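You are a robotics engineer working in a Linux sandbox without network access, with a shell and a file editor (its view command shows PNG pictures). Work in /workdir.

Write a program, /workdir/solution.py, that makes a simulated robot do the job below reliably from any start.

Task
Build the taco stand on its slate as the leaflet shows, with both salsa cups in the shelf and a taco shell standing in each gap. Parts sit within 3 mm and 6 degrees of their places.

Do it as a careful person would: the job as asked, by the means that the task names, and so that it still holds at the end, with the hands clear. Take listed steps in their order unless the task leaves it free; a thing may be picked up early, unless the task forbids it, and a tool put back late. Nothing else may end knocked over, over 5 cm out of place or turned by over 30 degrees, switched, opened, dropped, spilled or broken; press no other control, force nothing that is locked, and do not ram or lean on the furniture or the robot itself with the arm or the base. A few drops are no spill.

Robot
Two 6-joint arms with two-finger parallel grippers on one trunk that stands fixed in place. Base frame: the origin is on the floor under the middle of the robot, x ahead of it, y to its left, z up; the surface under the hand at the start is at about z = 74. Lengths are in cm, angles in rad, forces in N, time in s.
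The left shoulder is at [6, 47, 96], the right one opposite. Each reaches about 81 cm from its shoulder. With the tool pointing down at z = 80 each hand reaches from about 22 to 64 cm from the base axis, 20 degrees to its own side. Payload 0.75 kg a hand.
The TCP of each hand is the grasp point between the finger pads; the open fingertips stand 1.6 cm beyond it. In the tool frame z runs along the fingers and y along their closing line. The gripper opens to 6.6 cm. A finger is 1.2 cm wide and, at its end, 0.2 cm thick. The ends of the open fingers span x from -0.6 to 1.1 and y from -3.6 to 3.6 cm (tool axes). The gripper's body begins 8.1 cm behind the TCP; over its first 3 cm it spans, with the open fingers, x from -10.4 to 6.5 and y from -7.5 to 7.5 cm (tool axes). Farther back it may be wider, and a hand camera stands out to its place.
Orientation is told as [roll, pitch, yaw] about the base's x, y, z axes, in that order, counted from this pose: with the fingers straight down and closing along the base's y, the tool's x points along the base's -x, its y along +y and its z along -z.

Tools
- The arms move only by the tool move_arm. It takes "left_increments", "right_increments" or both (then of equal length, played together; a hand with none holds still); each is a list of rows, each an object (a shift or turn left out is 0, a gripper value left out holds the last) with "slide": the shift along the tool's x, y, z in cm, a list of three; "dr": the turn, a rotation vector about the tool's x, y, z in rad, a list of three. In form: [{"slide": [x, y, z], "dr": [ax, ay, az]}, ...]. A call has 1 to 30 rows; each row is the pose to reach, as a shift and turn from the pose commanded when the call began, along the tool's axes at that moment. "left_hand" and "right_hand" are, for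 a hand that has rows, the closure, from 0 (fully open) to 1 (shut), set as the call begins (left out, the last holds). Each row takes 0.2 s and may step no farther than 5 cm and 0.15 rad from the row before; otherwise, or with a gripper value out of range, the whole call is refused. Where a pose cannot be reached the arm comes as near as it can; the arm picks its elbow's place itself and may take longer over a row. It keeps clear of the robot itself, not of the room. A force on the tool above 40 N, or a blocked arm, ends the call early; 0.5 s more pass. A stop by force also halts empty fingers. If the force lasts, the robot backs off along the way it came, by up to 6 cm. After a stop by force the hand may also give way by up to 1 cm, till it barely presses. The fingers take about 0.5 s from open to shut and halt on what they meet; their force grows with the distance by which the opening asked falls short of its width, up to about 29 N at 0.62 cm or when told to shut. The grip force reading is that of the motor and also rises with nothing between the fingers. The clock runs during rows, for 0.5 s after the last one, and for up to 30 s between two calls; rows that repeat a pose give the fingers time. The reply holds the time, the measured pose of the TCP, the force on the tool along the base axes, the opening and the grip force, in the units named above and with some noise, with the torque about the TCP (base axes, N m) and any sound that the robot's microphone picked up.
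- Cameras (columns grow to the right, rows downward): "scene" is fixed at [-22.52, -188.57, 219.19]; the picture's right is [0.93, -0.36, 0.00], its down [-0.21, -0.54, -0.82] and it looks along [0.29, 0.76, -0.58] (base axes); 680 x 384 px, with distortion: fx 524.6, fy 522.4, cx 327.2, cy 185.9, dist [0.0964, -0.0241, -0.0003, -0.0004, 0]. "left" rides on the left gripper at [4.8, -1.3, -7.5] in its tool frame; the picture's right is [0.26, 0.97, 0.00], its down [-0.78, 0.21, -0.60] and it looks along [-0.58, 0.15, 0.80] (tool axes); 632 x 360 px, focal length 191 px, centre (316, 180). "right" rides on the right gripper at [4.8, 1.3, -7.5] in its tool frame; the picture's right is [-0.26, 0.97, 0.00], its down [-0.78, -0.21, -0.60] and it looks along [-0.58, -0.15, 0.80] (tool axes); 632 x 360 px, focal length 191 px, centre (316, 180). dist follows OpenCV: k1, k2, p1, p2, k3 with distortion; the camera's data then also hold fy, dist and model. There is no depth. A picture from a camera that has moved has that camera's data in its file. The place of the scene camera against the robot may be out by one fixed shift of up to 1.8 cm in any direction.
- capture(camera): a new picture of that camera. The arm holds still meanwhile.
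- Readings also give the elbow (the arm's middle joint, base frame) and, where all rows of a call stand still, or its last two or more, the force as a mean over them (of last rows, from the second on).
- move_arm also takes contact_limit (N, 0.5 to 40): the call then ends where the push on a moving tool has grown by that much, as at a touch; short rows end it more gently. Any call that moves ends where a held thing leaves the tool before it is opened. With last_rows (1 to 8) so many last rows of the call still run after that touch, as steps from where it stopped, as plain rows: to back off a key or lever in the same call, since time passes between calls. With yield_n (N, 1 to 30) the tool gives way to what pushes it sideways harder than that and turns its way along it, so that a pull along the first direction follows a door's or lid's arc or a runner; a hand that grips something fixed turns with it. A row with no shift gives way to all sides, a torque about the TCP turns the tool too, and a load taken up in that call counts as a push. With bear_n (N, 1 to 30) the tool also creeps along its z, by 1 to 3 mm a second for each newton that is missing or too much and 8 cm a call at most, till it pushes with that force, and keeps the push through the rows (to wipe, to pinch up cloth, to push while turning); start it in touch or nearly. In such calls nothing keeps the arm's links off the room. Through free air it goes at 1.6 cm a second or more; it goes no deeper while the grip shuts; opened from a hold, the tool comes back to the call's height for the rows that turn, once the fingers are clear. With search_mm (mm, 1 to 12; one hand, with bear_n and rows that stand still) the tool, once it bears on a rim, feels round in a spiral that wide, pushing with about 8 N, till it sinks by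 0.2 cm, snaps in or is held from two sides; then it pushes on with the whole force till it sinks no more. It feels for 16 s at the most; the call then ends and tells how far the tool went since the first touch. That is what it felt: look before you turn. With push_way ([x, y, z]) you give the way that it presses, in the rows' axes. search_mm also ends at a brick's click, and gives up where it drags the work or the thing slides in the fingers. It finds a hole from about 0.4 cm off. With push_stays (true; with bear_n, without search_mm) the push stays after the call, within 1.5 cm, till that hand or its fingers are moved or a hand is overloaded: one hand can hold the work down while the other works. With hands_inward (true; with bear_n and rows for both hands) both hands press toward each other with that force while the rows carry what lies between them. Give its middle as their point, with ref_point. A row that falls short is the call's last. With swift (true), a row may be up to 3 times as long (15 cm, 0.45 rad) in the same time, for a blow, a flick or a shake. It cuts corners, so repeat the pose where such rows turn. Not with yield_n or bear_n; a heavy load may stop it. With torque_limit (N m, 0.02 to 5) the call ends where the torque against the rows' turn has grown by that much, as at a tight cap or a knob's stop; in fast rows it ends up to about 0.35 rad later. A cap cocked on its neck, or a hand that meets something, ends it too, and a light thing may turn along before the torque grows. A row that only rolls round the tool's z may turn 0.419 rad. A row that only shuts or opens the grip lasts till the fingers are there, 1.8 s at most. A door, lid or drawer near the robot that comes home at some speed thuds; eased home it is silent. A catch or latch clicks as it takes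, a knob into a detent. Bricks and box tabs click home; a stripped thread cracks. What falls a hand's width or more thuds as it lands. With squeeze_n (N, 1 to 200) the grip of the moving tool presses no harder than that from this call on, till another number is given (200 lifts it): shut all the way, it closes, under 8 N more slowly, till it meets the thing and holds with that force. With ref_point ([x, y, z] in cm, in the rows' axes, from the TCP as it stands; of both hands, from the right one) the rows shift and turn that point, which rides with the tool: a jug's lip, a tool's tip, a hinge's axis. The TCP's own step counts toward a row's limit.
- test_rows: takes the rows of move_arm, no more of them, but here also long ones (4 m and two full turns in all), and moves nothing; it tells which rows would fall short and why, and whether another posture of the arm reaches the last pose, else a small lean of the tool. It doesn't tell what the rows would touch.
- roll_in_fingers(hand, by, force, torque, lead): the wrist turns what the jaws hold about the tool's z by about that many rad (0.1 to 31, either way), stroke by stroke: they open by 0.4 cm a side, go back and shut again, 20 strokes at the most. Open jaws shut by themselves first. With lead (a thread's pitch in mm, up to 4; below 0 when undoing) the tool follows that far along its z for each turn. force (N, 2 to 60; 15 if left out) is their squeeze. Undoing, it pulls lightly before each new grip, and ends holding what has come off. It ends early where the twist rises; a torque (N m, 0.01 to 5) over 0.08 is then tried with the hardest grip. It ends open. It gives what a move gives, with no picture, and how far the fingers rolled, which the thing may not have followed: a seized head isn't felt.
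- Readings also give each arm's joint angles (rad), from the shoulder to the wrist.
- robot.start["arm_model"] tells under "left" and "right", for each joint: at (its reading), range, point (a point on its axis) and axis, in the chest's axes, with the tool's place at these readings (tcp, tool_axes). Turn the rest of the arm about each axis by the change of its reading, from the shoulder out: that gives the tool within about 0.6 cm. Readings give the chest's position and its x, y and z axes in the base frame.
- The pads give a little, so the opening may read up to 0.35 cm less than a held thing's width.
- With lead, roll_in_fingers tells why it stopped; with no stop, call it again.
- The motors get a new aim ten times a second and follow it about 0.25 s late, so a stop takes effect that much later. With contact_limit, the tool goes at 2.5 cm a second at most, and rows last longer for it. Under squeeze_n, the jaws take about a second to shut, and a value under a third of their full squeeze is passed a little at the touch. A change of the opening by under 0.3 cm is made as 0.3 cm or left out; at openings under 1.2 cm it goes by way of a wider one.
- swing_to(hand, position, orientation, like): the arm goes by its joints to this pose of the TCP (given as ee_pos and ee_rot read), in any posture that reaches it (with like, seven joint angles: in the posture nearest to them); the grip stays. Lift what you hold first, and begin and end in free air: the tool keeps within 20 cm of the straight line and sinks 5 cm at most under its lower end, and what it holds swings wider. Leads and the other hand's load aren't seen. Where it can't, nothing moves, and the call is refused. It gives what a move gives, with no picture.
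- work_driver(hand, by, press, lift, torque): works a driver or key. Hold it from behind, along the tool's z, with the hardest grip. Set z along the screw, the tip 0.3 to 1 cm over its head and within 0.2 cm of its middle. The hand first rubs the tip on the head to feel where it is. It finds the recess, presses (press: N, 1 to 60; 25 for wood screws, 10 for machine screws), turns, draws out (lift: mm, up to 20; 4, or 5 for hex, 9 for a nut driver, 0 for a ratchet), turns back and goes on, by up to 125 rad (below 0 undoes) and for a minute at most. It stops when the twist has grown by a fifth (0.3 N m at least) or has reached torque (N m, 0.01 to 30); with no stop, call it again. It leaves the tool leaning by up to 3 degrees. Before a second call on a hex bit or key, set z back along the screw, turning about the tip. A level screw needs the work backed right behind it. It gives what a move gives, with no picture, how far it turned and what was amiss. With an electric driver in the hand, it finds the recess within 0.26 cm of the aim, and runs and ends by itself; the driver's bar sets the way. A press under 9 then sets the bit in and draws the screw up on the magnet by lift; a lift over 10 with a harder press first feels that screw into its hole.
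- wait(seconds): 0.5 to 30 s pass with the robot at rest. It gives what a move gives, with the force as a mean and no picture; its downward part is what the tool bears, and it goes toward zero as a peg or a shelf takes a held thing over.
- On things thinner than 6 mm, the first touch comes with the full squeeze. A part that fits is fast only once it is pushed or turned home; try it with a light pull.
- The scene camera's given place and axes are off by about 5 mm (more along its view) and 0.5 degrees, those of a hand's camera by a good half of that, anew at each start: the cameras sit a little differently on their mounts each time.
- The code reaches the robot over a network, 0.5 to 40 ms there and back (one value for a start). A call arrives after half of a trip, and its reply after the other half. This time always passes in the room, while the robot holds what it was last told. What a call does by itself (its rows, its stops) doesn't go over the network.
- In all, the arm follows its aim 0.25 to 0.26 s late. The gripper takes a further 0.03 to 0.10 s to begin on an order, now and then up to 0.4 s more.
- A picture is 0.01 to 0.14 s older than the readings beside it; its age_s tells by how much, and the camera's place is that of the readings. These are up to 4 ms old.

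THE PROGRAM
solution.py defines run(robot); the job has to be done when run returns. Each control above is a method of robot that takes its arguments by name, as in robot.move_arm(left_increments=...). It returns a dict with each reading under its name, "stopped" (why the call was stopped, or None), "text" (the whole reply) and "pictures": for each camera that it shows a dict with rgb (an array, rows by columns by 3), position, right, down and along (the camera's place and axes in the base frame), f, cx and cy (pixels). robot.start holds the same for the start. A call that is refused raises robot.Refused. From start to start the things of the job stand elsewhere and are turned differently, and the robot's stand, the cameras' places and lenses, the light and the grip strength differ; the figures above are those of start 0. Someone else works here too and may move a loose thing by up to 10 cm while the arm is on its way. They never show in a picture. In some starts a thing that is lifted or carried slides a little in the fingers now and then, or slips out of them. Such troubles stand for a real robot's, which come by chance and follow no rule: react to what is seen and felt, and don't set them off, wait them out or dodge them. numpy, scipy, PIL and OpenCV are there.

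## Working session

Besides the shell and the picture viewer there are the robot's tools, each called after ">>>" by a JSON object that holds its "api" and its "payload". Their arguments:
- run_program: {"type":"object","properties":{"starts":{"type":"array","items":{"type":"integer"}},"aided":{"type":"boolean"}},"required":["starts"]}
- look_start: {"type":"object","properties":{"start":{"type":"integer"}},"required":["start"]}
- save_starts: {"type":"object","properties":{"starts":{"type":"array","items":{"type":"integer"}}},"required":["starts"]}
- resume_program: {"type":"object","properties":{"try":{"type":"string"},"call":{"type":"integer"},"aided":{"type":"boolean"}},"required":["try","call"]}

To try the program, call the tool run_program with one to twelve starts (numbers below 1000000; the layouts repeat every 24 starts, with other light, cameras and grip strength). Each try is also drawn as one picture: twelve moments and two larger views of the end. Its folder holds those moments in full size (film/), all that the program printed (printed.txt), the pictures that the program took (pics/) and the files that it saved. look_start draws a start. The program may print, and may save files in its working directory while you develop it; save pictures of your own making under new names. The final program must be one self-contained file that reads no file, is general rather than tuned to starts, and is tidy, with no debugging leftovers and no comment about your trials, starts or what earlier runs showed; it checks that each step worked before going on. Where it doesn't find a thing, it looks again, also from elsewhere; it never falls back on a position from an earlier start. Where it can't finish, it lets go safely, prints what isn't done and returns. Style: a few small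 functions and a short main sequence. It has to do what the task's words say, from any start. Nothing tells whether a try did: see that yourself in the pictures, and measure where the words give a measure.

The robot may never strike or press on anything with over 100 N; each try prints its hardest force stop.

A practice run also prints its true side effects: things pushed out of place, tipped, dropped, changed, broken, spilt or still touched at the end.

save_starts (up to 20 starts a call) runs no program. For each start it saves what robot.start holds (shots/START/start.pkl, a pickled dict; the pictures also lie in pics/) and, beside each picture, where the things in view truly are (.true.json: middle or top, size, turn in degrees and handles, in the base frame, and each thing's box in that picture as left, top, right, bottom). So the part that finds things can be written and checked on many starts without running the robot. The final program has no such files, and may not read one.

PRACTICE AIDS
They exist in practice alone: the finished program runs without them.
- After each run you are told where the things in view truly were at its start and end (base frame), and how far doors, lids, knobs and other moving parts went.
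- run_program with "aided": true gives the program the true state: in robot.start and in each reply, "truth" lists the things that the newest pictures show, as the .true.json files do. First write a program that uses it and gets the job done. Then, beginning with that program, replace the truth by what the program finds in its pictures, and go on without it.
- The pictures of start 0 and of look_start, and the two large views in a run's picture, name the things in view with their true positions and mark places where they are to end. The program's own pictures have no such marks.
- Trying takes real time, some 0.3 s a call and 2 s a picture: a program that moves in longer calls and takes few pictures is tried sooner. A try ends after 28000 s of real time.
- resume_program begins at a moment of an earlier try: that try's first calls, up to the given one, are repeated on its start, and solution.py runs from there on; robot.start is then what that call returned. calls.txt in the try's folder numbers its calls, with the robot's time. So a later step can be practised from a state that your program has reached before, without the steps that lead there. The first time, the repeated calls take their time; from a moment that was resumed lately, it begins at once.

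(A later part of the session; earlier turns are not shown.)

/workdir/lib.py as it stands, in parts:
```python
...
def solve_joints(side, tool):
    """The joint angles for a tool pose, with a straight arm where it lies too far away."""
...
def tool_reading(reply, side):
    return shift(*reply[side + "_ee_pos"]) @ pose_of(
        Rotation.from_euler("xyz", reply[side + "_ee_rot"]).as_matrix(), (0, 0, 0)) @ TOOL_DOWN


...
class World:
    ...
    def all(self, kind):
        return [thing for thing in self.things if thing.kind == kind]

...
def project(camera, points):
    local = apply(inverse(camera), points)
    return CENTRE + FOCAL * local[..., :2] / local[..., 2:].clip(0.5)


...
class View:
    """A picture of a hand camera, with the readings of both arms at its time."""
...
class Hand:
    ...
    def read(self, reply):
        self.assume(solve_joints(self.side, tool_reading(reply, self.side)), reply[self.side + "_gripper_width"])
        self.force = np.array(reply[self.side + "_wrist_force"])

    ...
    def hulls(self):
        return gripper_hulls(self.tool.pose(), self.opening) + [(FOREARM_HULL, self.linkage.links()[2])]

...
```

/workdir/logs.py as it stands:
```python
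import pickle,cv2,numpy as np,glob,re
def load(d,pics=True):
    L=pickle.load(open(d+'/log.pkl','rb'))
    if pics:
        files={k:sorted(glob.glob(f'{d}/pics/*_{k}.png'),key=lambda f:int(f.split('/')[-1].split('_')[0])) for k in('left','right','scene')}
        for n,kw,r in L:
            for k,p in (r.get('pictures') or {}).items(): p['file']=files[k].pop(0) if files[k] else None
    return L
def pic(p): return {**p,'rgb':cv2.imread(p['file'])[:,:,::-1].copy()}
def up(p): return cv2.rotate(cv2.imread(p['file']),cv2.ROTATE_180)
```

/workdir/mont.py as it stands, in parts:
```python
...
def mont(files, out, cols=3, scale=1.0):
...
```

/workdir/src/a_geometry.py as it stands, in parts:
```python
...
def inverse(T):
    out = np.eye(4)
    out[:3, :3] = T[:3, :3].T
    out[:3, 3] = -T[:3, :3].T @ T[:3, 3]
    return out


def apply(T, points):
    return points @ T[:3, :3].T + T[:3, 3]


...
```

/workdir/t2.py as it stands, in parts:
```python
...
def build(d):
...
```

```bash
cd /workdir && cat > t7.py <<'EOF'
from lib import *
from logs import *
np.set_printoptions(precision=2,suppress=True,linewidth=200)
L=load('runs/009_start52',False); r0=L[2][2]; print([k for k in r0]); print(r0['text'][:900])
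J=lambda r:np.delete(r['right_joint angles'],2)
P0=tool_reading(r0,'right')
for n,kw,r in L[3:50:1]:
    P=tool_reading(r,'right'); print(np.degrees(J(r)-J(r0)),np.degrees(solve_joints('right',P)-solve_joints('right',P0)),(P-P0)[:3,3])
EOF
python t7.py | sed 's/  */ /g'
```

```text
['stopped', 'text', 'time_s', 'left_ee_pos', 'left_ee_rot', 'left_wrist_force', 'left_ft_torque', 'left_gripper_width', 'left_gripper_force', 'left_joint angles', 'left_elbow', 'right_ee_pos', 'right_ee_rot', 'right_wrist_force', 'right_ft_torque', 'right_gripper_width', 'right_gripper_force', 'right_joint angles', 'right_elbow', "right joints allow a turn about the tool's z of", 'chest position', 'chest axes', 'truth', 'pictures']
time_s: 4.5
left_ee_pos: [33.87, 36.02, 101.86]
left_ee_rot: [-0.005, -0.306, 0.002]
left_wrist_force: [3.0, -2.1, 1.3]
left_ft_torque: [0.04, 0.18, 0.07]
left_gripper_width: 6.6
left_gripper_force: 0.0
left_joint angles: [0.461, -0.365, 0.0, 2.11, -0.145, 1.124, 0.506]
left_elbow: [1.4, 49.3, 126.2]
right_ee_pos: [47.92, -7.73, 89.7]
right_ee_rot: [-0.002, -0.595, -0.002]
right_wrist_force: [-3.4, -4.6, 0.4]
right_ft_torque: [-0.1, 0.08, -0.12]
right_gripper_width: 6.6
right_gripper_force: 0.0
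right_joint angles: [0.908, 0.607, 0.0, 1.339, -0.604, 0.899, 1.222]
right_elbow: [19.61, -29.61, 117.19]
right joints allow a turn about the tool's z of: [1.745, -4.189]
chest position: [-0.02, -0.0, 96.0]
chest axes: [[1.0, 0.0, 0.0], [0.0, 1.0, 0.0], [0.0, 0.0, 1.0]]
[ 0. 0.23 0. -0.11 -0.29 0.06] [-0.01 0.24 -0.07 -0.23 -0.31 0.21] [ 0.09 0.08 -0.14]
[ 0. 0.34 0. -0.11 -0.29 0.17] [ 0.02 0.3 -0.06 -0.2 -0.34 0.25] [ 0.06 0.1 -0.21]
[ 0. 0.34 0. -0.11 -0.29 0.17] [ 0.02 0.29 0.01 -0.23 -0.39 0.3 ] [ 0.05 0.09 -0.24]
[ 0. 0.52 0. 0.11 -0.23 0.17] [-0.01 0.45 0.12 -0.07 -0.36 0.29] [-0.01 0.02 -0.48]
[0. 0.8 0. 0.11 0.29 0.46] [ 0.04 0.83 0.09 -0.05 0.13 0.52] [-0.12 -0.13 -0.88]
[0.06 0.92 0.4 0.11 0.29 0.8 ] [ 0.07 0.86 0.37 -0.04 0.26 0.95] [-0.24 -0.26 -1.08]
[0.06 0.92 0.46 0.11 0.17 0.97] [ 0.08 0.97 0.47 -0.02 0.18 1.14] [-0.28 -0.28 -1.25]
[0.06 1.15 0.69 0.29 0.4 1.09] [0.14 1.16 0.58 0.1 0.43 1.19] [-0.42 -0.37 -1.53]
[0.06 1.15 0.69 0.29 0.29 0.97] [0.15 1.18 0.59 0.09 0.39 1.17] [-0.43 -0.35 -1.55]
[0.06 1.15 0.69 0.29 0.11 0.69] [0.13 1.16 0.59 0.2 0.15 0.69] [-0.41 -0.28 -1.53]
[ 0.06 1.15 0.69 0.29 -0.29 0.57] [ 0.1 1.13 0.63 0.12 -0.23 0.68] [-0.35 -0.19 -1.5 ]
[ 0. 1.15 0.4 0.29 -0.23 0.06] [ 0.06 1.16 0.36 0.12 -0.14 0.21] [-0.25 -0.15 -1.37]
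[ 0. 1.15 0.29 0.23 -0.23 0.06] [ 0.01 1.09 0.39 0.08 -0.33 0.08] [-0.19 -0.13 -1.3 ]
[-0.11 1.15 0.29 -0.11 -0.69 -0.11] [-0.13 1.12 0.29 -0.29 -0.76 -0.07] [ 0.06 -0.09 -1.19]
[-0.11 1.15 0.29 -0.52 -0.69 0.06] [-0.14 1.1 0.25 -0.66 -0.71 0.14] [ 0.15 -0.13 -1.1 ]
[-0.11 1.15 0. -0.57 -0.69 -0.34] [-0.15 1.04 0.04 -0.69 -0.83 -0.2 ] [ 0.24 -0.01 -0.9 ]
[-0.11 1.03 -0.11 -0.92 -0.92 -0.4 ] [-0.12 1.08 -0.16 -1.04 -0.98 -0.26] [ 0.37 0.1 -0.76]
[-0.11 1.03 -0.52 -0.92 -0.92 -0.63] [-0.14 1.01 -0.54 -0.9 -0.95 -0.57] [ 0.47 0.24 -0.48]
[-0.23 1.03 -0.63 -1.09 -1.09 -0.63] [-0.18 0.96 -0.54 -1.24 -1.15 -0.54] [ 0.59 0.25 -0.37]
[-0.34 0.63 -0.63 -1.09 -1.6 -0.92] [-0.23 0.66 -0.64 -1.28 -1.5 -0.68] [0.71 0.39 0.02]
[-0.34 0.63 -0.8 -1.2 -1.49 -0.92] [-0.26 0.64 -0.88 -1.33 -1.41 -0.7 ] [0.81 0.42 0.19]
[-0.34 0.34 -0.92 -1.38 -1.6 -1.09] [-0.31 0.36 -0.94 -1.47 -1.63 -1.13] [0.93 0.49 0.55]
[-0.34 0.34 -0.92 -1.32 -1.83 -1.09] [-0.25 0.33 -0.99 -1.51 -1.75 -0.95] [0.92 0.59 0.62]
[-0.34 0.23 -0.92 -1.09 -1.49 -1.09] [-0.32 0.3 -1.05 -1.16 -1.48 -1.09] [0.89 0.51 0.62]
[-0.34 0.23 -0.8 -1.2 -1.43 -0.63] [-0.29 0.19 -0.81 -1.37 -1.45 -0.5 ] [0.85 0.42 0.61]
[-0.34 0.23 -0.8 -1.09 -1.32 -0.63] [-0.29 0.19 -0.81 -1.2 -1.33 -0.51] [0.8 0.4 0.57]
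[-0.34 0.23 -0.74 -0.69 -1.32 -0.52] [-0.28 0.24 -0.75 -0.87 -1.22 -0.48] [0.7 0.37 0.43]
[-0.34 0.23 -0.52 -0.8 -1.03 -0.52] [-0.33 0.2 -0.56 -0.82 -1.09 -0.49] [0.66 0.23 0.34]
[-0.34 0.23 -0.23 -0.4 -1.03 -0.52] [-0.27 0.17 -0.25 -0.56 -1.01 -0.33] [0.46 0.16 0.13]
[-0.23 0.23 -0.23 -0.52 -0.69 0.17] [-0.2 0.18 -0.24 -0.61 -0.76 0.23] [0.4 0.12 0.11]
[-0.23 0.23 -0.11 -0.57 -0.69 0.29] [-0.19 0.17 -0.15 -0.68 -0.77 0.42] [0.38 0.09 0.07]
[ 0. 0.23 0.06 -0.52 -0.52 0.4 ] [-0.03 0.25 0.05 -0.53 -0.57 0.34] [ 0.16 0.07 -0.16]
[ 0. 0.34 0.17 0.11 -0.4 0.46] [ 0.04 0.3 0.25 -0.09 -0.45 0.57] [-0.06 0.05 -0.4 ]
[ 0. 0.4 0.46 0.11 -0.4 0.46] [-0.01 0.43 0.47 -0.01 -0.42 0.44] [-0.12 -0.09 -0.68]
[ 0. 0.4 0.17 -0.4 -0.63 -0.11] [ 0. 0.43 0.18 -0.56 -0.6 0.01] [ 0.09 0.04 -0.42]
[-0.23 0.4 -0.74 -0.97 -1.03 -1.32] [-0.2 0.38 -0.71 -1.2 -1.04 -1.19] [0.67 0.32 0.3 ]
[-0.34 0.4 -1.03 -0.97 -1.03 -1.6 ] [-0.26 0.43 -1.08 -1.18 -0.98 -1.4 ] [0.81 0.39 0.47]
[-0.4 0.23 -1.03 -1.09 -1.49 -1.32] [-0.4 0.23 -1.04 -1.14 -1.55 -1.28] [0.95 0.48 0.69]
[-0.4 0.23 -1.15 -1.09 -1.49 -1.32] [-0.4 0.22 -1.12 -1.1 -1.49 -1.35] [0.96 0.49 0.73]
[-0.11 0.23 -0.11 -0.29 -0.52 0.46] [-0.09 0.25 -0.1 -0.41 -0.58 0.57] [ 0.22 0.1 -0.09]
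[-0.11 0.34 0.06 -0.11 -0.52 0.46] [-0.06 0.23 0.13 -0.35 -0.57 0.66] [ 0.12 0.04 -0.22]
[-0.11 0.34 0.17 0. -0.52 0.46] [-0.09 0.31 0.12 -0.12 -0.51 0.53] [ 0.08 0.02 -0.33]
[-0.11 0.34 0.17 0. -0.4 0.46] [-0.06 0.36 0.14 -0.21 -0.44 0.64] [ 0.06 0. -0.38]
[-0.11 0.34 0.17 0. -0.4 0.46] [-0.11 0.29 0.29 -0.07 -0.56 0.44] [ 0.04 -0.04 -0.41]
[ 0. 0.4 0.4 0. -0.4 0.46] [-0.06 0.45 0.3 -0.07 -0.35 0.47] [-0.03 -0.09 -0.59]
[ 0. 0.52 0.46 0. -0.29 0.46] [-0.02 0.55 0.35 -0.07 -0.29 0.53] [-0.09 -0.11 -0.73]
[ 0. 0.63 0.46 0. -0.29 0.46] [-0.02 0.63 0.42 -0.02 -0.32 0.46] [-0.12 -0.13 -0.85]
```

```bash
cd /workdir && export OMP_NUM_THREADS=1; cat > t8.py <<'EOF'
from t2 import *
d='runs/008_start40'; w,H,V,TT=build(d); L=load(d); ims=[]; n=0
for name,kw,r in L[1:]:
    if name=='move_arm': last=r
    if name=='capture':
        n+=1
        if n>10:
            for h in H.values(): h.read(last)
            v=View(H['right'],pic(r['pictures']['right'])); s=2.0
            im=cv2.resize((255*(v.rgb[:,:,::-1]/255)**.6).astype(np.uint8),None,fx=s,fy=s,interpolation=cv2.INTER_CUBIC)
            for hull,T in H['left'].hulls():
                P=apply(T,hull.corners)
                if (apply(inverse(v.camera),P)[:,2]>2).all(): cv2.polylines(im,[cv2.convexHull(((project(v.camera,P)+.5)*s).astype(np.int32))],True,(255,0,255),1,cv2.LINE_AA)
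            ims.append(cv2.rotate(im,cv2.ROTATE_180)[60:720,330:960])
mont([ims[i] for i in(0,2,3,5,6,7) if i<len(ims)],'tmp/m.png',3)
EOF
python t8.py
```

```text
(no output)
```

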